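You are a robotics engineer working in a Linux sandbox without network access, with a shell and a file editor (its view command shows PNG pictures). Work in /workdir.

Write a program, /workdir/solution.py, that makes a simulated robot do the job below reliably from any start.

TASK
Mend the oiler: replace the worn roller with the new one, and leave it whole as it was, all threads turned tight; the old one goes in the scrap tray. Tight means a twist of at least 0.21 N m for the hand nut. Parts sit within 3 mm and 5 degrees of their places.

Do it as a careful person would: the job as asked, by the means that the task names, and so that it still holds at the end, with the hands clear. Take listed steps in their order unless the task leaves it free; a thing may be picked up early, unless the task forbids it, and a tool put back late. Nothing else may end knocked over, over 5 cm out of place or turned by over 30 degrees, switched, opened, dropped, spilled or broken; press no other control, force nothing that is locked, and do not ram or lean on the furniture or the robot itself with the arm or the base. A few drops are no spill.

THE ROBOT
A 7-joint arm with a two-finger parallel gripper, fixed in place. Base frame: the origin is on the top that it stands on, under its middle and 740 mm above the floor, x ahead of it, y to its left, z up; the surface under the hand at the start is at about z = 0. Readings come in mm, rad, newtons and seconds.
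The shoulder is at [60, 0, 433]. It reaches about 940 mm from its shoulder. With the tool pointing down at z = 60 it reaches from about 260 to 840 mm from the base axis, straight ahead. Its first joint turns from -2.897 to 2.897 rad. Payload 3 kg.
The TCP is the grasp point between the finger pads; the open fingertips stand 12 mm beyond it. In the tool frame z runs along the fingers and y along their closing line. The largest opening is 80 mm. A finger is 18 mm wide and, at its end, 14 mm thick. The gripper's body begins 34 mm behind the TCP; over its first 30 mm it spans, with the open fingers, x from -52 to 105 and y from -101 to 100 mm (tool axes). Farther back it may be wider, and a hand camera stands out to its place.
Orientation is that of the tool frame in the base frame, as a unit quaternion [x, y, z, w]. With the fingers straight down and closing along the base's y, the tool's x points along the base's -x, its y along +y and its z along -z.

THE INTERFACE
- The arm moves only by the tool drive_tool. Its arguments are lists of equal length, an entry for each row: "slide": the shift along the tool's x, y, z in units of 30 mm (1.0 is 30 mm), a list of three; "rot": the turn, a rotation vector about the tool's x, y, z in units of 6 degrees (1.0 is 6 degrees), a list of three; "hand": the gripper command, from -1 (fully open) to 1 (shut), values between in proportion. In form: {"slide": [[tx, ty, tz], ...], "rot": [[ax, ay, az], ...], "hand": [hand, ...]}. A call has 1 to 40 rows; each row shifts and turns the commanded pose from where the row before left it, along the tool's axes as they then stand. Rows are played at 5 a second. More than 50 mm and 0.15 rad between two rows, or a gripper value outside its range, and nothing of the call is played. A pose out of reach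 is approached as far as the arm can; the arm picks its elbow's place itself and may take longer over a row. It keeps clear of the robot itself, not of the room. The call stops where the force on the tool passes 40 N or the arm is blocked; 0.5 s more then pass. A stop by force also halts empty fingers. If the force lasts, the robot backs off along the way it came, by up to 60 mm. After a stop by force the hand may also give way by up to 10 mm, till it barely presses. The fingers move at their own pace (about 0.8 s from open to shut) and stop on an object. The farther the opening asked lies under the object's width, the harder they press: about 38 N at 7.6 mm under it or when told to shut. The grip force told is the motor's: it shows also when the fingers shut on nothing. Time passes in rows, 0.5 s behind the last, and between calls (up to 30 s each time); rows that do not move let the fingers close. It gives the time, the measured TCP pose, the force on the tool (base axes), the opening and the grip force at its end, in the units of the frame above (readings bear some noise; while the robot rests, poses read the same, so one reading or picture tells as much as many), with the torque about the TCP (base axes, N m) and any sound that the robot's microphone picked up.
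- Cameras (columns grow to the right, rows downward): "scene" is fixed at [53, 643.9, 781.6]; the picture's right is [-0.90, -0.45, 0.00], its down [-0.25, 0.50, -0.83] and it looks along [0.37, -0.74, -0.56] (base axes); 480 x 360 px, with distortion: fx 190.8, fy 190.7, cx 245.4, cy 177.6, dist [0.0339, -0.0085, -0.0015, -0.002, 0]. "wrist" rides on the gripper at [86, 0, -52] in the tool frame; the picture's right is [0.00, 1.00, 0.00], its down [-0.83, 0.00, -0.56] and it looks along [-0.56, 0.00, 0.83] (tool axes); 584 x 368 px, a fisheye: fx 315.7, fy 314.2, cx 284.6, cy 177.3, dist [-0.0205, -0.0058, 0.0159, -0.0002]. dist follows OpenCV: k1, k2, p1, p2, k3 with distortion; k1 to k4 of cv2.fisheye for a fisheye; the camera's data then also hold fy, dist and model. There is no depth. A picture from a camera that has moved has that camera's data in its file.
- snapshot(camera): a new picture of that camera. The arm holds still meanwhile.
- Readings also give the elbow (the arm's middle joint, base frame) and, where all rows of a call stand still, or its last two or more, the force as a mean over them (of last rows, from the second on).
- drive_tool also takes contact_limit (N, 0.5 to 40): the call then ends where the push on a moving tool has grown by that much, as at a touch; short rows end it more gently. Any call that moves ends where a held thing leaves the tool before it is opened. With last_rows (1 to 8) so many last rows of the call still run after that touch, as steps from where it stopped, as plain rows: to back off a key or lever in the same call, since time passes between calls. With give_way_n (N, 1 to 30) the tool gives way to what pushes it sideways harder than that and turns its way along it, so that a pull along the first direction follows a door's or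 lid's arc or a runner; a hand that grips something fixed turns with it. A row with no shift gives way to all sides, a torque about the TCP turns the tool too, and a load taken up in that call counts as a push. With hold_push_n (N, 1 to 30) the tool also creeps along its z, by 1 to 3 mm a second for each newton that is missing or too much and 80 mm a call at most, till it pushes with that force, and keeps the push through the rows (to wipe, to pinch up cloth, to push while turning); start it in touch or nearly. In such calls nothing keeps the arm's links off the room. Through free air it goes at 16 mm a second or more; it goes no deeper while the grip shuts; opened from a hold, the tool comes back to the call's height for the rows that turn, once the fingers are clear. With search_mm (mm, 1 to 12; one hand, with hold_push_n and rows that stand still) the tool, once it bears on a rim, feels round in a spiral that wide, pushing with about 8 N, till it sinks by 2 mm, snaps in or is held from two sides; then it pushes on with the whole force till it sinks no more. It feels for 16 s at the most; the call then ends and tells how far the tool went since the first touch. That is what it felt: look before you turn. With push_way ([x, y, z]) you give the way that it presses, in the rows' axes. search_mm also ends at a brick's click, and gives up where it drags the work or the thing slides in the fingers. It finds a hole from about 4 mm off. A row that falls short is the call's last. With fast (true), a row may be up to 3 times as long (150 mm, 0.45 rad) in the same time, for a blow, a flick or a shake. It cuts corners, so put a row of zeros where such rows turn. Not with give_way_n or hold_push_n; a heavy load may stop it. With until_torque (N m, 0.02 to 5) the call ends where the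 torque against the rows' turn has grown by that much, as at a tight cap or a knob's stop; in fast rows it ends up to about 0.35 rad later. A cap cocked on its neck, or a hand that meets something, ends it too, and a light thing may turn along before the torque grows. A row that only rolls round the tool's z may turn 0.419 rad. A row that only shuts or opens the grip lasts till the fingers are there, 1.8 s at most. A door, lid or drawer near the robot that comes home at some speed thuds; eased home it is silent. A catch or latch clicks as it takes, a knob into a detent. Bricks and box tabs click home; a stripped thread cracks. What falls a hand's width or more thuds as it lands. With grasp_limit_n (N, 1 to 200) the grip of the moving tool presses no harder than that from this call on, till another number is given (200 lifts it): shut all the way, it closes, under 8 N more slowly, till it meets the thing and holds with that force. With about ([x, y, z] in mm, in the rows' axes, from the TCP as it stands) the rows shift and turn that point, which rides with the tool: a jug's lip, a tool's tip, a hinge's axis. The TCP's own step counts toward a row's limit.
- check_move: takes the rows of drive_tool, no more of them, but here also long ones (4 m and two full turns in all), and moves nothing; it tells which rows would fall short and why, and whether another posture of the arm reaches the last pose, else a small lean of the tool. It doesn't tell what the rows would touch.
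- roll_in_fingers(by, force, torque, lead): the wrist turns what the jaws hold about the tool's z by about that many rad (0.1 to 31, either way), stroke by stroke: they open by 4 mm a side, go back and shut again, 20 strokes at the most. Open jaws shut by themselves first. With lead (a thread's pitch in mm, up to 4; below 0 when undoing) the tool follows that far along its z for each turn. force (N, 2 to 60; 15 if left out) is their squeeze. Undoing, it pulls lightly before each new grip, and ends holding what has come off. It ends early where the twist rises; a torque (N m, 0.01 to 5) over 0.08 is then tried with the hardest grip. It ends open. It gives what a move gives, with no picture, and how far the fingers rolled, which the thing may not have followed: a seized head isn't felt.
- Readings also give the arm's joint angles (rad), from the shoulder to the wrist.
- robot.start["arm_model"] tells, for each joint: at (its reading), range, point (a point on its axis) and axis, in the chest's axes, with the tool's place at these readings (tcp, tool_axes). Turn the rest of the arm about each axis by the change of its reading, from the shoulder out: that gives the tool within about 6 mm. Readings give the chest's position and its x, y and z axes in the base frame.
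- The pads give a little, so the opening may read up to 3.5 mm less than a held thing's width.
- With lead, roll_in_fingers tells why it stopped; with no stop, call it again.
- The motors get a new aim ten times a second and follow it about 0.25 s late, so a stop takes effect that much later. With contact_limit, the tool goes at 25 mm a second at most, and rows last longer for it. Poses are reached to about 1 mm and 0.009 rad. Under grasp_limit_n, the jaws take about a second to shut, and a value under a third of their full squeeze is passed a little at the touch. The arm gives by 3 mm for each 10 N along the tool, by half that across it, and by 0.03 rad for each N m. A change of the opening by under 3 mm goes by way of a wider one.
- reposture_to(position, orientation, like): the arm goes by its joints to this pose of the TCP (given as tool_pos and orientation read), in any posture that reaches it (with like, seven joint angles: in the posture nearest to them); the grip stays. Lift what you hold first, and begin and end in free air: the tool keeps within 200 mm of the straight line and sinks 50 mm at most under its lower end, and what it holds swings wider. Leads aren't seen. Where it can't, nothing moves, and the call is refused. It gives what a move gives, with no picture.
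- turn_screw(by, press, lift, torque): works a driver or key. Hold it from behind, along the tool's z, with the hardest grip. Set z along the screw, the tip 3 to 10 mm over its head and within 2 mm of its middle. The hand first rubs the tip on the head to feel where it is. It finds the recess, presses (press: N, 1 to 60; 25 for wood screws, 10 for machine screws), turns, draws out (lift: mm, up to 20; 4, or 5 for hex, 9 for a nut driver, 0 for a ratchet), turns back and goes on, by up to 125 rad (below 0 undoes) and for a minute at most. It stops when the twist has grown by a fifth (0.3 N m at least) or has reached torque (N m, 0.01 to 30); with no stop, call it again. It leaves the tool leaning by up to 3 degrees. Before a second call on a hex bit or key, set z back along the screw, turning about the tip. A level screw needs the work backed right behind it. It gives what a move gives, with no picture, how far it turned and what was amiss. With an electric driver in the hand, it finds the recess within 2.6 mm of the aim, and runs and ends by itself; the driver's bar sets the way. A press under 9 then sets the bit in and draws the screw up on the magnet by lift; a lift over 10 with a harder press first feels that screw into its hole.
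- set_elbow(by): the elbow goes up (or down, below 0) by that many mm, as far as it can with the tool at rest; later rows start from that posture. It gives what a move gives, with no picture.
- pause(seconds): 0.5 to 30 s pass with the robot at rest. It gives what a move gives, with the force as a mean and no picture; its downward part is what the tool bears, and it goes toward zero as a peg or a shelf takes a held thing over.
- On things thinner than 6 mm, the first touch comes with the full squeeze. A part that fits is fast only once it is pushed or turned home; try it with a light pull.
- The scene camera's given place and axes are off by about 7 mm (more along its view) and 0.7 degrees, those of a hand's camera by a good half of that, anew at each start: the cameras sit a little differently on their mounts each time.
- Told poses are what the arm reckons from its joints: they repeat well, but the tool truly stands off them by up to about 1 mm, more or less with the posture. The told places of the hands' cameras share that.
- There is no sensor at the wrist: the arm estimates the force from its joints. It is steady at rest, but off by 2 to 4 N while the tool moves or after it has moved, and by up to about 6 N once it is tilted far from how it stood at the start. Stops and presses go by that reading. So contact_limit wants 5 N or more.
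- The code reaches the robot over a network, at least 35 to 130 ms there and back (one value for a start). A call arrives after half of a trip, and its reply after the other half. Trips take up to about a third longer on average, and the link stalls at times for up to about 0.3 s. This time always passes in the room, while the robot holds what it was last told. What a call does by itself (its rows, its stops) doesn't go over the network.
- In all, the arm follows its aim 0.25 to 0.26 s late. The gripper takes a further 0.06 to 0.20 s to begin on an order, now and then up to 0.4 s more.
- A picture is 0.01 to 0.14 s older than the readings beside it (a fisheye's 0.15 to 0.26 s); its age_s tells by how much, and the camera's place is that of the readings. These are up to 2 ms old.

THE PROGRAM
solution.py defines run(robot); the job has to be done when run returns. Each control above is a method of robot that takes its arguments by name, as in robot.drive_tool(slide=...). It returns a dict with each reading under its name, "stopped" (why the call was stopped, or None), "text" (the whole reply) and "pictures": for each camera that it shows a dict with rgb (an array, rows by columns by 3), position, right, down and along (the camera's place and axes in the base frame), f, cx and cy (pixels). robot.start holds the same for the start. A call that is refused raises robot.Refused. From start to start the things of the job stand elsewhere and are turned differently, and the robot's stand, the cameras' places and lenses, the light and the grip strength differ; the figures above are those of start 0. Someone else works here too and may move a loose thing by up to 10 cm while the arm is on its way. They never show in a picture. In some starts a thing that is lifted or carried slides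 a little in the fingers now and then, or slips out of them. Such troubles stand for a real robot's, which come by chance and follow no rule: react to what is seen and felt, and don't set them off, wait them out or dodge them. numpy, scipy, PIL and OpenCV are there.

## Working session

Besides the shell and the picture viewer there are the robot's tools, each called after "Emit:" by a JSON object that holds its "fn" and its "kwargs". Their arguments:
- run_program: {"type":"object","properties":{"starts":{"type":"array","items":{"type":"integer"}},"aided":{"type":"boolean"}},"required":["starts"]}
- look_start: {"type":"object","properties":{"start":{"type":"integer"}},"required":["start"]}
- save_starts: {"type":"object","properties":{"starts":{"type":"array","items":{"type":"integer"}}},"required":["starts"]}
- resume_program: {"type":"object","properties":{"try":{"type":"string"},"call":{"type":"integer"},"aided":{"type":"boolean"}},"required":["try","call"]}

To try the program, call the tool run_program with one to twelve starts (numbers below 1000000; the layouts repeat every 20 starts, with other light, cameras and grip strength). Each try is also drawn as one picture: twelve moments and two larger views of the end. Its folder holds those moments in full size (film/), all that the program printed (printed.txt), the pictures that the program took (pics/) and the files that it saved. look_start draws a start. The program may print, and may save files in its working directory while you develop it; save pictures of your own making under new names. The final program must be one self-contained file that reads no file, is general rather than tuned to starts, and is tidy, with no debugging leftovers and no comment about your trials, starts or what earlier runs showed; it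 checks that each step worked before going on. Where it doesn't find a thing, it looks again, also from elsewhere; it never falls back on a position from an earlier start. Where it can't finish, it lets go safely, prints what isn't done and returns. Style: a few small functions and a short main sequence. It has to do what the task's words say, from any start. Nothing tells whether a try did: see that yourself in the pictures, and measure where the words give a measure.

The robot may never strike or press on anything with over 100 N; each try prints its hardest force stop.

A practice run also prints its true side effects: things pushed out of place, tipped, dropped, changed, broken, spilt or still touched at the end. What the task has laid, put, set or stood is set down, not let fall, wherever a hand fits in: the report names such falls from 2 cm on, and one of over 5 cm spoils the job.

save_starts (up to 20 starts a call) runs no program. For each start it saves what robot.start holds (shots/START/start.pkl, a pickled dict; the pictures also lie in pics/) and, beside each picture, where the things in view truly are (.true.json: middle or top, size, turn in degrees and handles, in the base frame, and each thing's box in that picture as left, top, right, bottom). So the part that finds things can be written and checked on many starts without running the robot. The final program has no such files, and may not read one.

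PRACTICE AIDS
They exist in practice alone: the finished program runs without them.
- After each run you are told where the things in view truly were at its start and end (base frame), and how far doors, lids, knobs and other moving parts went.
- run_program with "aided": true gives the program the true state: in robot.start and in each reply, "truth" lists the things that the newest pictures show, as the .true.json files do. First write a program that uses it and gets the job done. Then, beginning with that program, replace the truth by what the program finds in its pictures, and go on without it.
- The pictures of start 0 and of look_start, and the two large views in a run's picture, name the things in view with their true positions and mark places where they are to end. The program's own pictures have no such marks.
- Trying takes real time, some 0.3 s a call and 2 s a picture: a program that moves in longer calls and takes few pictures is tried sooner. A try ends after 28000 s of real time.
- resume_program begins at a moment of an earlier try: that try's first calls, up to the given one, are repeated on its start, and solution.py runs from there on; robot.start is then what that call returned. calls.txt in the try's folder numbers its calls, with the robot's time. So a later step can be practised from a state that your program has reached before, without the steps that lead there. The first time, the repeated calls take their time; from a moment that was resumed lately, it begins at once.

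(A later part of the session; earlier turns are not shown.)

```bash
cd /workdir; ls; cat mk.sh; wc -l src/*.py; cat src/a_base.py src/c_arm.py
```

```text
dev
m2.py
mk.sh
pics
runs
shots
solution.py
src
src_012
src_016
src_021
src_023
src_024
src_026
start0
tab.py
#!/bin/sh
cd /workdir; cat src/*.py $1 > solution.py; python3 -m pyflakes solution.py 2>/dev/null; python3 -c "import ast;ast.parse(open('solution.py').read())"; wc -l solution.py
  180 src/a_base.py
  180 src/b_view.py
  137 src/c_arm.py
  353 src/d_site.py
  491 src/e_job.py
 1341 total
"""Mend the strip oiler: swap its worn roller for the new one and build it up again.

Lengths are in mm and angles in degrees, unless a name says otherwise. A pose is a 4 x 4 matrix.
"""
from collections import namedtuple
from contextlib import suppress
from functools import cached_property
from itertools import chain, combinations, product

import cv2
import numpy as np
from numpy.linalg import inv, norm
from scipy.ndimage import maximum_filter1d
from scipy.optimize import least_squares
from scipy.spatial.transform import Rotation


class Mishap(Exception):
    """A step did not work."""


# ---------------------------------------------------------------- geometry

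def pose(x=0, y=0, z=0, yaw=0, pitch=0, roll=0):
    T = np.eye(4)
    T[:3, :3] = Rotation.from_euler("ZYX", [yaw, pitch, roll], degrees=True).as_matrix()
    T[:3, 3] = x, y, z
    return T


def nudge(step):
    """The pose (or poses) for a shift and a rotation vector, six numbers in all."""
    T = np.tile(np.eye(4), step.shape[:-1] + (1, 1))
    T[..., :3, :3] = Rotation.from_rotvec(np.radians(step[..., 3:])).as_matrix()
    T[..., :3, 3] = step[..., :3]
    return T


def step_between(A, B):
    """The shift and rotation vector that lead from pose A to pose B, in the axes of A."""
    D = inv(A) @ B
    return np.r_[D[:3, 3], np.degrees(Rotation.from_matrix(D[:3, :3]).as_rotvec())]


def raised(T, height):
    return pose(z=height) @ T


def apply(T, points):
    return points @ T[..., :3, :3].swapaxes(-1, -2) + T[..., None, :3, 3]


def bearing(vector):
    return np.degrees(np.arctan2(vector[1], vector[0]))


def footing(T):
    """The level pose on the bench under a thing, however it has tumbled."""
    return pose(*T[:2, 3], yaw=bearing(T[:, 0]) if abs(T[2, 0]) < 0.9 else bearing(T[:, 1]) - 90)


def tilt(T):
    return np.degrees(np.arccos(np.clip(T[2, 2], -1, 1)))


def withdrawn(T, height):
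    """A hand pose drawn up by a height, in the plane between its fingers."""
    way = AXES[2] - T[2, 1] * T[:3, 1]
    return pose(*height * way / way[2]) @ T


def hand_pose(x=0, y=0, z=0, heading=0, lean=0, roll=0):
    """Fingers down, the camera behind them as seen along the heading; a lean lifts the camera."""
    return pose(x, y, z, heading) @ pose(roll=roll) @ pose(pitch=180 + lean)


# ---------------------------------------------------------------- shapes

AXES = np.eye(3)
Solid = namedtuple("Solid", "centre half axis")


def box(xs, ys, zs, axis=None):
    """A box; with an axis, the cylinder that fills it. One number stands for a centred width."""
    spans = np.array([(-s / 2, s / 2) if np.isscalar(s) else sorted(s) for s in (xs, ys, zs)])
    return Solid(spans.mean(1), np.diff(spans)[:, 0] / 2, axis)


def shifted(shape, by):
    return [solid._replace(centre=solid.centre + by) for solid in shape]


def cloud(shape, spacing):
    """Points that fill a shape."""
    points = []
    for centre, half, axis in shape:
        ticks = [np.linspace(-1, 1, int(np.ceil(2 * h / spacing)) + 1) for h in half]
        unit = np.stack(np.meshgrid(*ticks), -1).reshape(-1, 3)
        if axis is not None:
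            across = np.arange(3) != axis
            unit[:, across] /= np.maximum(1, norm(unit[:, across], axis=1, keepdims=True))
        points.append(centre + unit * half)
    return np.vstack(points)


def contour(solid, eye, spacing):
    """Points on a solid's edges and on its outline as seen from the eye, with their tangents."""
    centre, half, k = solid

    def line(middle, k):
        ticks = np.linspace(-1, 1, max(3, int(2 * half[k] / spacing)) + 2)[1:-1, None]
        return np.c_[middle + ticks * half[k] * AXES[k], np.tile(AXES[k], (len(ticks), 1))]

    def spoke(angle):
        return np.outer(np.cos(angle), AXES[k - 2]) + np.outer(np.sin(angle), AXES[k - 1])

    if k is None:
        return np.vstack([line(centre + half * (a * AXES[k - 1] + b * AXES[k - 2]), k)
                          for k, a, b in product(range(3), (-1, 1), (-1, 1))])
    radius, to_eye = half[k - 1], (eye - centre)[[k - 2, k - 1]]
    angles = np.linspace(0, 2 * np.pi, max(16, int(7 * radius / spacing)), endpoint=False)
    pieces = [np.c_[centre + end * half * AXES[k] + radius * spoke(angles), spoke(angles + np.pi / 2)]
              for end in (-1, 1)]
    if norm(to_eye) > radius:
        sides = np.radians(bearing(to_eye)) + np.arccos(radius / norm(to_eye)) * np.array([-1, 1])
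        pieces += [line(middle, k) for middle in centre + radius * spoke(sides)]
    return np.vstack(pieces)


def hidden(points, eye, solid):
    """Which points the solid hides from the eye."""
    centre, half, k = solid
    normals, depths = np.vstack([AXES, -AXES]), np.r_[half, half]
    if k is not None:
        angles = np.arange(32) * np.pi / 16
        facets = np.outer(np.cos(angles), AXES[k - 2]) + np.outer(np.sin(angles), AXES[k - 1])
        normals, depths = np.vstack([normals, facets]), np.r_[depths, np.full(32, half[k - 1])]
    rate = (eye - points) @ normals.T
    crossing = (depths - 0.25 - (points - centre) @ normals.T) / np.where(rate == 0, 1e-9, rate)
    return np.where(rate < 0, crossing, 0).max(1) < np.where(rate >= 0, crossing, 1).min(1)


def outline(shape, in_camera, around=()):
    """The edge points of a shape that the camera sees past the solids around it, and their tangents."""
    eye = inv(in_camera)[:3, 3]
    edges = np.vstack([contour(solid, eye, max(1, norm(eye - solid.centre) / 70)) for solid in shape])
    for solid in [*shape, *around]:
        edges = edges[~hidden(edges[:, :3], eye, solid)]
    return edges[:, :3], edges[:, 3:]


SIDES = (-1, 1)
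FRAME = ([box(235.6, 83.3, (0, 9))]
         + [box((70.5 * s, 89.8 * s), 51.2, (9, 101)) for s in SIDES]
         + [box((56 * s, 70.5 * s), (15 * t, 25.6 * t), (9, 101)) for s in SIDES for t in SIDES]
         + [box((76.6 * s, 83.4 * s), 6.8, (101, 126), 2) for s in SIDES])
ROLLER = [box(104.6, 39.4, 39.4, 0)] + [box((57.8 * s, 69.8 * s), 25.1, 43.4) for s in SIDES]
BAR = ([box(183.8, 44, (-35.4, -23.2)), box(29.4, 29.4, (-12, 10.4), 2), box(31.6, 31.6, (10.4, 12.4), 2)]
       + [box((75.4 * s, 84.6 * s), 9.2, (-23.22, -23.2), 2) for s in SIDES])
NUT = [box(26.3, 26.3, (-5.4, 4.6), 2), box(16, 16, (-10.5, -5.4), 2), box(8.7, 8.7, (4.58, 4.6), 2)]
TRAY = ([box(190, 120, (0, 4))] + [box(190, (57 * s, 60 * s), (4, 35)) for s in SIDES]
        + [box((92 * s, 95 * s), 120, (4, 35)) for s in SIDES])
PALM = [box(44, 202, (-34, -50)), box(64, 206, (-50, -105)), box((-53, 0), 44, (-43, -80)),
        box((25, 90), 30, (-65, -95))]
CAMERA, CAMERA_SEAT = [box(44, 42, (-28, 0))], pose(86, 0, -52, pitch=-34)
WRIST, FOREARM = [box(130, 130, (-105, -330), 2)], [box(136, (-65, 135), 136, 1)]


def hand_cloud(gap, spacing):
    return np.vstack([cloud(PALM + fingers(gap), spacing), apply(CAMERA_SEAT, cloud(CAMERA, spacing))])


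def within(shape, points):
    """Whether any of the points lies inside a shape made of boxes."""
    return any((abs(points - centre) < half).all(1).any() for centre, half, _ in shape)


def fingers(gap):
    return [box(width, (s * (gap / 2 + inner), s * (gap / 2 + outer)), span) for s in SIDES
            for width, inner, outer, span in ((21, -1, 16, (-10, 13)), (24, 4, 29, (-45, -8)))]


# ---------------------------------------------------------------- moving

SHOULDER = np.array([60, 0, 0])
SHOULDER_HEIGHT, WRIST_BEHIND, WRIST_ASIDE = 433, 207, 88
FOLDED, STRETCHED = 180, 708


def wrist(T):
    """Where the wrist's joint lies for a hand pose: behind the hand and aside, toward the shoulder."""
    way = inv(T)[:3] @ np.r_[SHOULDER[:2], SHOULDER_HEIGHT, 1]
    return T @ pose(z=-WRIST_BEHIND, yaw=bearing(way)) @ pose(WRIST_ASIDE)


def stretch(T):
    return norm(wrist(T)[:3, 3] - SHOULDER - [0, 0, SHOULDER_HEIGHT])


def within_reach(T):
    """The pose, drawn in or out if it lies too far from the robot or too near."""
    outward = pose(yaw=bearing(T[:3, 3] - SHOULDER))[:2, 0]
    for _ in range(300):
        distance = stretch(T)
        if FOLDED <= distance <= STRETCHED:
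            break
        T = pose(*outward * np.sign(FOLDED - distance)) @ T
    return T


def polar(T):
    """Radius, azimuth, height and wrist twist of a hand pose, and what is left of its turn."""
    x, y, z = T[:3, 3] - SHOULDER
    azimuth, heading = bearing((x, y)), bearing(T[:3, 1]) - 90
    twist = (azimuth - heading + 225) % 360 - 225
    return np.array([np.hypot(x, y), azimuth, z, twist]), pose(yaw=-heading) @ pose(*-T[:3, 3]) @ T


def path(A, B, step, turn=8):
    """Poses from A to B that go round the robot and keep the wrist within its range."""
    (a, slant_a), (b, slant_b) = polar(A), polar(B)
    change, swing = b - a, step_between(slant_a, slant_b)
    length = norm([change[0], np.radians(change[1]) * max(a[0], b[0]), change[2]])
    count = int(np.ceil(max(1, length / step, (abs(change[1] - change[3]) + norm(swing)) / turn)))
    poses = []
    for share in np.linspace(0, 1, count + 1)[1:]:
        radius, azimuth, z, twist = a + share * change
        poses.append(pose(*SHOULDER, azimuth) @ pose(radius, 0, z, -twist) @ slant_a @ nudge(share * swing))
    return [within_reach(T) for T in poses]


class Arm:
    """The arm and gripper: aim is the commanded pose, tool the measured one."""

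    def __init__(self, robot):
        self.robot, self.opening = robot, 80
        self.note(robot.start)
        self.aim = self.tool

    def note(self, reply):
        self.reply, self.gap = reply, reply["finger_gap"]
        self.tool = pose(*reply["tool_pos"])
        self.tool[:3, :3] = Rotation.from_quat(reply["orientation"]).as_matrix()

    def rows(self, poses):
        """Rows through the poses, rounded as finely as the arm takes them, and the pose where they end."""
        aim, steps = self.aim, np.zeros((len(poses), 6))
        for step, T in zip(steps, poses):
            exact = step_between(aim, T)
            step[:] = np.r_[exact[:3].round(1), np.degrees(np.radians(exact[3:]).round(3))]
            aim = aim @ nudge(step)
        return {"slide": (steps[:, :3] / 30).tolist(), "rot": (steps[:, 3:] / 6).tolist(),
                "hand": [1 - self.opening / 40] * len(poses)}, aim

    def play(self, poses, **options):
        """Go through the poses; tell whether the arm got to the last one."""
        for first in range(0, len(poses), 40):
            rows, aim = self.rows(poses[first:first + 40])
            try:
                self.note(self.robot.drive_tool(**rows, **options))
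            except self.robot.Refused as refusal:
                raise Mishap(f"a move was refused ({refusal})") from None
            self.aim = aim
            if self.reply["stopped"] or "out of reach" in self.reply["text"] or "search_mm" in options:
                self.aim = self.tool
                return False
        return True

    def go(self, *goals, step=45):
        """Move through free air."""
        self.aim = self.aim @ nudge(step_between(self.aim, self.tool) / 2)
        poses = [self.aim]
        for goal in goals:
            poses += path(poses[-1], within_reach(goal), step)
        if not self.play(poses[1:] + poses[-1:]):
            raise Mishap("the arm was stopped on its way")

    def feel(self, goal, limit, step=5):
        """Go to a pose, or straight up by a height, minding contact; tell whether the way was free."""
        goal = raised(self.aim, goal) if np.isscalar(goal) else goal
        far = [T for T in path(self.aim, goal, step, 1) if norm((T - goal)[:3, 3]) > 7]
        return self.play(far + path([self.aim, *far][-1], goal, min(step, 2), 1), contact_limit=limit)

    def grip(self, opening):
        self.opening = min(80, opening)
        self.play([self.aim])

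    def roll_left(self, way):
        """How far the wrist can still roll one way: clockwise from above is 1."""
        twist, joint = polar(self.aim)[0][3], np.degrees(self.reply["joint angles"][6])
        return min(90 - joint, 105 - twist) if way > 0 else max(-180 - joint, -195 - twist)

    def spin(self, angle, lead=0):
        """Roll about the fingers, clockwise from above, advancing by a thread's lead."""
        shares = np.linspace(0, 1, int(abs(angle) / 23) + 2)[1:]
        if not self.play([self.aim @ pose(z=lead * share * angle / 360, yaw=share * angle) for share in shares]):
            raise Mishap("the wrist was stopped in a turn")

    def unwind(self):
        """Work near the base can swing the elbow round or take a joint to its end; undo that high in the air."""
        joints = np.array(self.reply["joint angles"])
        if abs(joints[2]) > 1.5 or abs(joints[:, None] - self.robot.start["arm_model"]["range"]).min() < 0.15:
            self.play(path(self.aim, raised(self.aim, 420 - self.aim[2, 3]), 40))
            azimuth = polar(self.aim)[0][1]
            above = pose(*SHOULDER, azimuth) @ hand_pose(430, 0, 420)
            with suppress(self.robot.Refused):
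                self.note(self.robot.reposture_to(position=above[:3, 3].tolist(),
                                                  orientation=Rotation.from_matrix(above[:3, :3]).as_quat().tolist(),
                                                  like=[np.radians(azimuth), 0, 0, 2, 0, 1.1, 0]))
                self.aim = self.tool

    def can_reach(self, goal):
        if not -205 < polar(goal)[0][3] < 115 or not FOLDED + 3 < stretch(goal) < STRETCHED - 3:
            return False
        above = within_reach(raised(goal, max(0, 200 - goal[2, 3])))
        rows, _ = self.rows(path(self.aim, above, 100, 25) + path(above, goal, 100))
        return "would fall short" not in self.robot.check_move(**rows)
```

```bash
cd /workdir; cat src/e_job.py
```

```text
# ---------------------------------------------------------------- where things can go

def seat_for(site, name, in_hand):
    """A part's seat, turned so that the arm reaches it; None if the hand would not fit in."""
    kind, around = KINDS[name], apply(site.oiler, cloud(site.assembly(without=name)[1:], 3))
    if abs(in_hand[1, 2]) > 0.14 or in_hand[2, 2] > -0.7:
        return None
    for seat in (site.seat(name) @ pose(yaw=turn) for turn in kind.turns):
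        points = apply(in_hand @ inv(seat), around)
        if not (within(PALM + fingers(kind.width + 20), points) or within(CAMERA, apply(inv(CAMERA_SEAT), points))):
            if site.arm.can_reach(seat @ inv(in_hand)):
                return seat
    return None


def lowered(name, in_hand):
    """The hand's pose, seen from a place on the bench, that puts a thing there as upright as the bench allows."""
    kind = KINDS[name]
    if kind.shape is ROLLER and in_hand[2, 2] > 0:
        in_hand = in_hand @ pose(roll=180)
    grip = inv(in_hand)
    heading, roll, lean = Rotation.from_matrix(grip[:3, :3] * [-1, 1, -1]).as_euler("ZXY", degrees=True)
    pivot, hand = pose(x=grip[0, 3] if kind.shape is ROLLER else 0), hand_cloud(kind.width + 8, 60)
    hand[:, 2] = np.minimum(hand[:, 2], 8)
    for share in np.linspace(1, 0, 100):
        tool = hand_pose(heading=heading, lean=share * lean, roll=share * roll)
        tool = pivot @ pose(*-(tool @ in_hand @ pivot)[:3, 3]) @ tool
        if apply(tool, hand)[:, 2].min() > -rest(name) - 3:
            break
    return tool


def place_in_tray(site, name, in_hand):
    """A place in the scrap tray that the arm reaches, as near its middle as may be; or None."""
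    if abs(in_hand[1, 2]) > 0.3:
        return None
    places = (site.loose["scrap tray"] @ pose(x, y, 4 + rest(name), turn)
              for x, y in [(0, 0), (10, 0), (-10, 0), *product((16, -16), (9, -9))] for turn in (0, 180))
    return next((place for place in places if site.can_reach(place @ lowered(name, in_hand))), None)


def drawbacks(site, name, places, grip, tumbled):
    """How unhandy places are: far from the hand, hard to reach, near an edge, or hemmed in.

    Nuts are kept well out, so that the heavy parts are not carried over them.
    """
    def lack(amount, wanted):
        return np.maximum(0, wanted - amount)

    def away(T):
        return norm(spots - T[:2, 3], axis=1)

    spots, wrists = places[:, :2, 3], (places @ grip @ pose(z=-WRIST_BEHIND))[:, :2, 3]
    cost = away(site.arm.aim) + 3 * lack(100, abs(norm(spots, axis=1) - 520))
    cost += 1.5 * lack(site.distance_to(site.relief == LEVELS[0], spots), 260)
    cost += 6 * lack(site.distance_to(site.heights(5) > 0, spots), 160 if tumbled else 60)
    cost += 6 * lack(norm(wrists - site.oiler[:2, 3], axis=1), 320 if tumbled else 0)
    cost += 3 * lack(away(site.oiler), 270 if name in NUTS else 0)
    return cost + sum(2 * lack(away(T), 180 if other == "new roller" else 140) for other, T in site.loose.items()
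                      if name not in NUTS or other not in NUTS)


def place_on_bench(site, name, in_hand):
    """The handiest free place where the thing can be taken up again; or None."""
    kind, grip = KINDS[name], lowered(name, in_hand)
    hand = np.vstack([hand_cloud(kind.width + 20, 25), cloud(WRIST, 45)])
    points = np.vstack([cloud(kind.shape, 12) + [0, 0, 2], apply(grip, hand), apply(kind.grips[0], hand)])
    points[:, 2] = points[:, 2].clip(-rest(name) - 3)
    steps = range(-400, 401, 20)
    grid = np.array(list(product(steps, steps, [rest(name)], [0], [0], (0, 90, -90, 180))))
    places = site.oiler @ nudge(grid)
    cost = drawbacks(site, name, places, grip, tilt(grip @ in_hand) > 5 or tilt(grip) < 148) + abs(grid[:, 5]) / 2
    for margin, nearest in ((20, 350), (10, 350), (5, 290)):
        free = (site.headroom(places, points, margin) > 0) & (norm(places[:, :2, 3], axis=1) > nearest)
        for place in places[free][np.argsort(cost[free])[:200]]:
            if site.can_reach(place @ grip) and site.can_reach(place @ kind.grips[0]):
                return place
    return None


# ---------------------------------------------------------------- taking and putting down

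CARRY = 45


def opening_for(name, tool):
    """How wide to open around a thing; a hand that leans sideways has less room over the bench."""
    return KINDS[name].width + 20 - 25 * abs(tool[2, 1])


def grips_with_room(site, name, margin):
    """The thing's pose and the hand's for each grip that has room; for a tumbled thing, the most righting first."""
    def awkwardness(option):
        in_hand = inv(option[1]) @ option[0]
        return held_by_end(in_hand), tilt(lowered(name, in_hand) @ in_hand) // 4

    kind, place, lowest = KINDS[name], site.loose[name], min(rest(name), 21)
    options = [(T, raised(footing(T), max(lowest, T[2, 3] + T[2, 0] * grip[0, 3])) @ grip)
               for grip, T in product(kind.grips, [place @ pose(yaw=turn) for turn in kind.turns])]
    hand = np.vstack([site.hand_points(kind.width + 20), cloud(fingers(kind.width), 8)])
    room = site.headroom([[goal, withdrawn(goal, 70)] for _, goal in options], hand, margin, without=name).min(1)
    options = [option for option, spare in zip(options, room) if spare > 0]
    return sorted(options, key=awkwardness) if tilt(place) > 15 else options


def choose_grip(site, name, destination, margin):
    """A thing's pose and the hand's on it, if possible such that it can go on to its destination; or None."""
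    kind = KINDS[name]
    site.arm.unwind()
    if name in site.seated:
        places = (site.seat(name) @ pose(yaw=turn) for turn in kind.turns)
        return next(((T, T @ kind.grips[0]) for T in places if site.arm.can_reach(T @ kind.grips[0])), None)
    options = grips_with_room(site, name, margin)
    upright = options[:40] if tilt(site.loose[name]) < 15 else []
    suited = ((T, tool) for T, tool in upright if destination(site, name, inv(tool) @ T) is not None)
    return next((option for option in chain(suited, options) if site.can_reach(option[1])), None)


def find_grip(site, name, destination):
    """Choose a grip. Where there seems to be no room, map the place better, and allow that the map overstates."""
    choice = choose_grip(site, name, destination, 5)
    if choice is None and name in site.loose:
        point = site.loose[name][:3, 3]
        site.carve([site.look_at(point, 400, [turn], (-5, 10, LEAN)) for turn in range(170, -110, -45)])
        site.search(name)
        choice = next(filter(None, (choose_grip(site, name, destination, margin) for margin in (5, -5, -15))), None)
    if choice is None:
        raise Mishap("the hand cannot get at it")
    return choice


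def displacement(site, name, place):
    """Check in a fresh picture that a loose thing still lies there; return the small move that corrects its place."""
    found, support = locate_lying(site.look(), name, place)
    if support < 0.55 or norm(step_between(footing(place), footing(found))) > 14:
        raise Mishap(f"the {name} is not where it was")
    return footing(found) @ inv(footing(place))


def release(site, height):
    arm = site.arm
    arm.grip(opening_for(site.held, arm.aim))
    site.held = None
    if not arm.feel(withdrawn(arm.aim, height), 15):
        raise Mishap("the hand did not come clear")


def lift(site, name, in_hand, height):
    """Shut the fingers on a thing, lift it, and see how it lies in them."""
    arm, start = site.arm, site.arm.aim
    arm.grip(0)
    if not -4 < arm.gap - KINDS[name].width < (11 if norm(in_hand[:3, 3]) > 38 else 2):
        raise Mishap("the fingers did not close on it alone")
    site.held, site.in_hand = name, in_hand
    if not arm.feel(height, 20) and site.holds():
        arm.feel(start, 10)
        release(site, height)
        raise Mishap("it did not come free")
    site.loose.pop(name, None)
    site.seated = [other for other in site.seated if other != name]
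    site.look()


def take(site, name, destination):
    arm, entry = site.arm, KINDS[name].entry
    place, goal = find_grip(site, name, destination)
    on_oiler = site.on_oiler(name)
    hover = entry + 15 if on_oiler else 70
    site.travel(withdrawn(goal, hover))
    arm.grip(opening_for(name, goal))
    if not on_oiler:
        place, goal = displacement(site, name, place) @ np.array([place, goal])
    arm.go(withdrawn(goal, hover - 5))
    if not arm.feel(goal, 10):
        site.barred.append(goal)
        raise Mishap("the hand met something on its way down")
    lift(site, name, inv(arm.tool) @ place, entry + 6 if on_oiler else CARRY)


def set_down(site, place):
    """Lower the held thing from above a place until it rests there, and let go."""
    arm, name = site.arm, site.held
    goal = place @ lowered(name, site.in_hand)
    arm.go(raised(goal, arm.aim[2, 3] - goal[2, 3] - 5), step=15)
    arm.feel(raised(goal, -1.5), 8)
    if not site.holds():
        raise Mishap("it slipped out of the fingers")
    if arm.tool[2, 3] > goal[2, 3] + 10:
        site.barred.append(goal)
        raise Mishap("something lies in the way")
    site.loose[name] = place
    release(site, 30)


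def park(site):
    place = place_on_bench(site, site.held, site.in_hand)
    if place is None:
        raise Mishap("there is no free place on the bench")
    site.travel(raised(place @ lowered(site.held, site.in_hand), CARRY))
    site.look()
    set_down(site, place)


def fetch(site, name, destination):
    """Get a thing into the hand in a way that suits its destination, and return that place."""
    for _ in range(7):
        if not site.held:
            take(site, name, destination)
        place = destination(site, name, site.in_hand) if site.gauged else None
        if place is not None:
            return place
        park(site)
        site.search(name)
    raise Mishap("no grip was found that suits")


# ---------------------------------------------------------------- fitting parts

TRIAL_SHIFTS = [(0, 0), (0, 0), (0.9, 0), (-0.9, 0), (0, 0.9), (0, -0.9)]
PITCH, THREAD, TIGHT = 1.25, 7.5, 0.38


def height_over(site, seat):
    """How high the held part still is over its seat, at its highest end."""
    points = cloud(KINDS[site.held].shape, 50)
    return (apply(inv(seat) @ site.arm.tool @ site.in_hand, points) - points)[:, 2].max()


def line_up(site, seat):
    """Bring the held part over its seat, and judge both from the same picture."""
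    site.travel(raised(seat @ inv(site.in_hand), KINDS[site.held].entry + 14))
    oiler, support = locate(site.look(), site.assembly(), site.oiler, (0.7, 0.7, 0.4, 0.05, 0.05, 0.15))
    if not site.gauged or seat_for(site, site.held, site.in_hand) is None:
        raise Mishap("it no longer lies right in the fingers")
    step = step_between(site.oiler, oiler) * [1, 1, 0, 0, 0, 1]
    return site.oiler @ nudge(step) @ inv(site.oiler) @ seat if support > 0.5 and norm(step) < 2.5 else seat


def hang_in(site, rim):
    """Dip one end of a roller into its slot, feel along for the end wall, and lower the other end."""
    arm, corner = site.arm, pose(-69.7, 0, -21)
    rim, grip = rim @ corner, inv(site.in_hand @ corner)
    arm.go(rim @ pose(2.5, 0, 6, pitch=-4.5) @ grip, step=5)
    if arm.feel(-11, 8, step=2):
        arm.feel(rim @ pose(-4, 0, -5, pitch=-4.5) @ grip, 5, step=0.5)
        wall = step_between(rim, arm.tool @ inv(grip))[0]
        if arm.feel(rim @ pose(wall + 0.4, 0, -5) @ grip, 10, step=2):
            arm.feel(-6, 10, step=2)


def slip_on(site, tip):
    """Lower the bar or a nut over the studs; a nut that bears on the tip is felt round till it sinks."""
    arm, is_nut = site.arm, KINDS[site.held].shape is NUT
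    arm.go(raised(tip, 5) @ inv(site.in_hand), step=5)
    arm.feel(-12 if is_nut else -13, 8, step=2)
    if is_nut and height_over(site, tip) > -3:
        arm.play([arm.aim] * 2, hold_push_n=8, search_mm=3.5, push_way=(-arm.tool[2, :3]).tolist())


def enter(site, seat):
    """Start the held part into its slots or over its studs."""
    kind = KINDS[site.held]
    for shift in TRIAL_SHIFTS:
        start = hang_in if kind.shape is ROLLER else slip_on
        start(site, line_up(site, seat) @ pose(*shift, kind.entry))
        in_hand = site.in_hand
        site.look()
        height, site.in_hand = height_over(site, seat), in_hand
        if site.gauged and height < kind.entry - (2.5 if kind.shape is NUT else 3.5):
            return
        if not site.arm.feel(22, 25):
            break
    raise Mishap("it would not go in")


def off_seat(site, name):
    """Look at a part in the oiler from the side; return its shift and turn from its seat, or None if not there."""
    kind, others = KINDS[name], site.assembly(without=name)
    view = site.look_across(site.seat(name)[:3, 3], 190, (-10, 5, LEAN))
    seat = locate(view, others, site.oiler, (0.7, 0.7, 0.7, 0.05, 0.05, 0.15))[0] @ kind.seat
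    spread = (0.4, 0.4, 4, 1, 1, 0.01) if kind.shape is NUT else (1, 1, 4, 1, 1.5, 1)
    found, support = locate(view, kind.shape, seat, spread, shifted(others, -kind.seat[:3, 3]))
    return step_between(seat, found) if support > 0.5 else None


def is_seated(site, name):
    error = off_seat(site, name)
    return error is not None and norm(error[:3]) < 3.5 and norm(error[3:]) < 4


def fit(site, name):
    """Put a roller or the bar in its seat."""
    if name not in site.seated:
        seat = fetch(site, name, seat_for)
        enter(site, seat)
        bottom = (seat @ inv(site.in_hand))[2, 3]
        site.arm.feel(bottom - 2 - site.arm.aim[2, 3], 10)
        if site.arm.tool[2, 3] > bottom + 6 or not site.holds():
            raise Mishap("it stuck on the way down")
        site.seated.append(name)
        release(site, KINDS[name].entry + 10)
    if not is_seated(site, name):
        take(site, name, seat_for)
        raise Mishap("it did not sit right")


# ---------------------------------------------------------------- the nuts

def straddle(site, name):
    """Put the open fingers round a nut on its stud, with the wrist in the middle of its range."""
    arm, kind = site.arm, KINDS[name]
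    centre = raised(site.seat(name), site.slack[name])[:3, 3]
    goal = pose(*centre, bearing(centre - SHOULDER) + 45) @ kind.grips[0]
    arm.unwind()
    site.travel(raised(goal, 30))
    arm.grip(kind.width + 12)
    arm.go(raised(goal, 22))
    if not arm.feel(goal, 10):
        raise Mishap("the hand met something on its way down")


def stroke(site, name, way, squeeze):
    """Wind the wrist back with open fingers, grip a nut and turn it: on if way is 1, off if it is -1."""
    arm, width = site.arm, KINDS[name].width
    arm.grip(width + 12)
    arm.spin(arm.roll_left(-way))
    arm.grip(width - squeeze)
    if abs(arm.gap - width) > 4:
        raise Mishap("the fingers did not close on it")
    angle = min(arm.roll_left(way), (site.slack[name] - 0.3) * 360 / PITCH) if way > 0 else arm.roll_left(way)
    arm.spin(angle, PITCH if way > 0 or site.slack[name] < THREAD else 0)
    site.slack[name] = min(site.slack[name] - angle * PITCH / 360, THREAD + 0.5)


def comes_up(arm):
    """Give the gripped nut two light pulls; tell whether it follows."""
    start = arm.aim
    arm.grip(0)
    for _ in range(2):
        if arm.feel(4, 8, step=1):
            return True
        arm.go(start)
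    return False


def unscrew(site, name):
    straddle(site, name)
    for _ in range(16):
        if site.slack[name] > THREAD + 0.1 and comes_up(site.arm):
            return lift(site, name, inv(KINDS[name].grips[0]), 18)
        stroke(site, name, -1, 20)
    raise Mishap("it did not come off its stud")


def stand_off(arm):
    """Let go of a nut, rise, and wind the wrist back to the middle of its range."""
    arm.grip(HAND_NUT.width + 12)
    arm.feel(30, 15)
    arm.spin(-45 - np.degrees(arm.reply["joint angles"][6]))


def tighten(site, name):
    """Roll a nut on until the wrist feels it come tight, then nip it up with the hardest grip.

    Only a rise of the twist can be felt, so a nut that showed none is eased off before the next try.
    """
    arm, site.slack[name] = site.arm, 0.5
    for _ in range(6):
        straddle(site, name)
        arm.note(arm.robot.roll_in_fingers(by=8, force=25, lead=PITCH, torque=TIGHT))
        arm.aim, is_tight = arm.tool, "rose to the torque" in (arm.reply["stopped"] or "")
        stand_off(arm)
        straddle(site, name)
        arm.grip(0)
        arm.spin(50 if is_tight else -70)
        stand_off(arm)
        if is_tight:
            return
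    raise Mishap("it did not come tight")


def screw_on(site, name):
    if name not in site.seated:
        enter(site, fetch(site, name, seat_for))
        site.seated.append(name)
        site.slack[name] = THREAD
        release(site, 20)
    straddle(site, name)
    while site.slack[name] > 0.5:
        stroke(site, name, 1, 4)
    stand_off(site.arm)
    tighten(site, name)
    if not is_seated(site, name):
        raise Mishap("it did not run down its stud")


# ---------------------------------------------------------------- the job

def lay_aside(site, name):
    if name in site.seated and name in NUTS:
        unscrew(site, name)
    elif site.on_oiler(name):
        take(site, name, place_on_bench)
    if site.held:
        park(site)


def scrap(site, name):
    if name in site.loose and within([box(190, 120, (0, 40))], apply(inv(site.loose["scrap tray"]) @ site.loose[name],
                                                                    np.zeros((1, 3)))):
        return
    place = fetch(site, name, place_in_tray)
    site.travel(raised(place @ lowered(name, site.in_hand), CARRY))
    move = displacement(site, "scrap tray", site.loose["scrap tray"])
    site.loose["scrap tray"] = move @ site.loose["scrap tray"]
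    set_down(site, move @ place)


def get_clear(site):
    arm = site.arm
    if not site.holds():
        arm.grip(arm.gap + 15)
    arm.feel(max(10, 175 - arm.tool[2, 3]), 25)


def track_down(site, name):
    """Find out whether a part is in its seat, lies somewhere on the oiler, or lies on the bench."""
    last = site.loose.get(name, site.seat(name))
    error = off_seat(site, name) if norm((last - site.seat(name))[:2, 3]) < 25 else None
    site.seated = [other for other in site.seated if other != name]
    if error is not None:
        site.loose.pop(name, None)
        site.seated.append(name)
        site.slack[name] = THREAD + 0.2 if error[2] > THREAD - 1 else max(0, error[2] - 1)
    elif norm((last - site.oiler)[:2, 3]) < 130 and last[2, 3] > 30 and (perch := site.find_perch(name)) is not None:
        site.loose[name] = perch
    else:
        site.search(name)


def recover(site, name):
    """Get clear, and find out afresh where things are."""
    if site.held and not site.holds():
        site.held, site.loose[name] = None, site.arm.tool @ site.in_hand
    get_clear(site)
    if name == "worn roller":
        site.search("scrap tray")
    if not site.held:
        track_down(site, name)


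def persist(site, step, name):
    for attempt in range(8):
        try:
            if attempt:
                recover(site, name)
            return step(site, name)
        except Mishap as trouble:
            print(f"The {name}: {trouble}.")
    raise Mishap(f"the {name} could not be dealt with")


def give_up(site):
    """Put down what the hand holds, and leave the hand up in the air."""
    with suppress(Mishap):
        if site.holds():
            park(site)
    if site.holds():
        site.arm.feel(15 - site.arm.aim[2, 3], 8)
    site.held = None
    get_clear(site)


JOB = [(lay_aside, "first nut"), (lay_aside, "second nut"), (lay_aside, "oil bar"), (lay_aside, "pressure roller"),
       (scrap, "worn roller"), (fit, "new roller"), (fit, "pressure roller"), (fit, "oil bar"),
       (screw_on, "second nut"), (screw_on, "first nut")]


def run(robot):
    site, to_do = Site(robot), list(JOB)
    try:
        survey(site)
        while to_do:
            persist(site, *to_do[0])
            to_do.pop(0)
        print("The oiler is mended.")
    except Mishap as trouble:
        give_up(site)
        print(f"Stopped: {trouble}. Not done:", ", ".join(f"{step.__name__} {name}" for step, name in to_do))
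```

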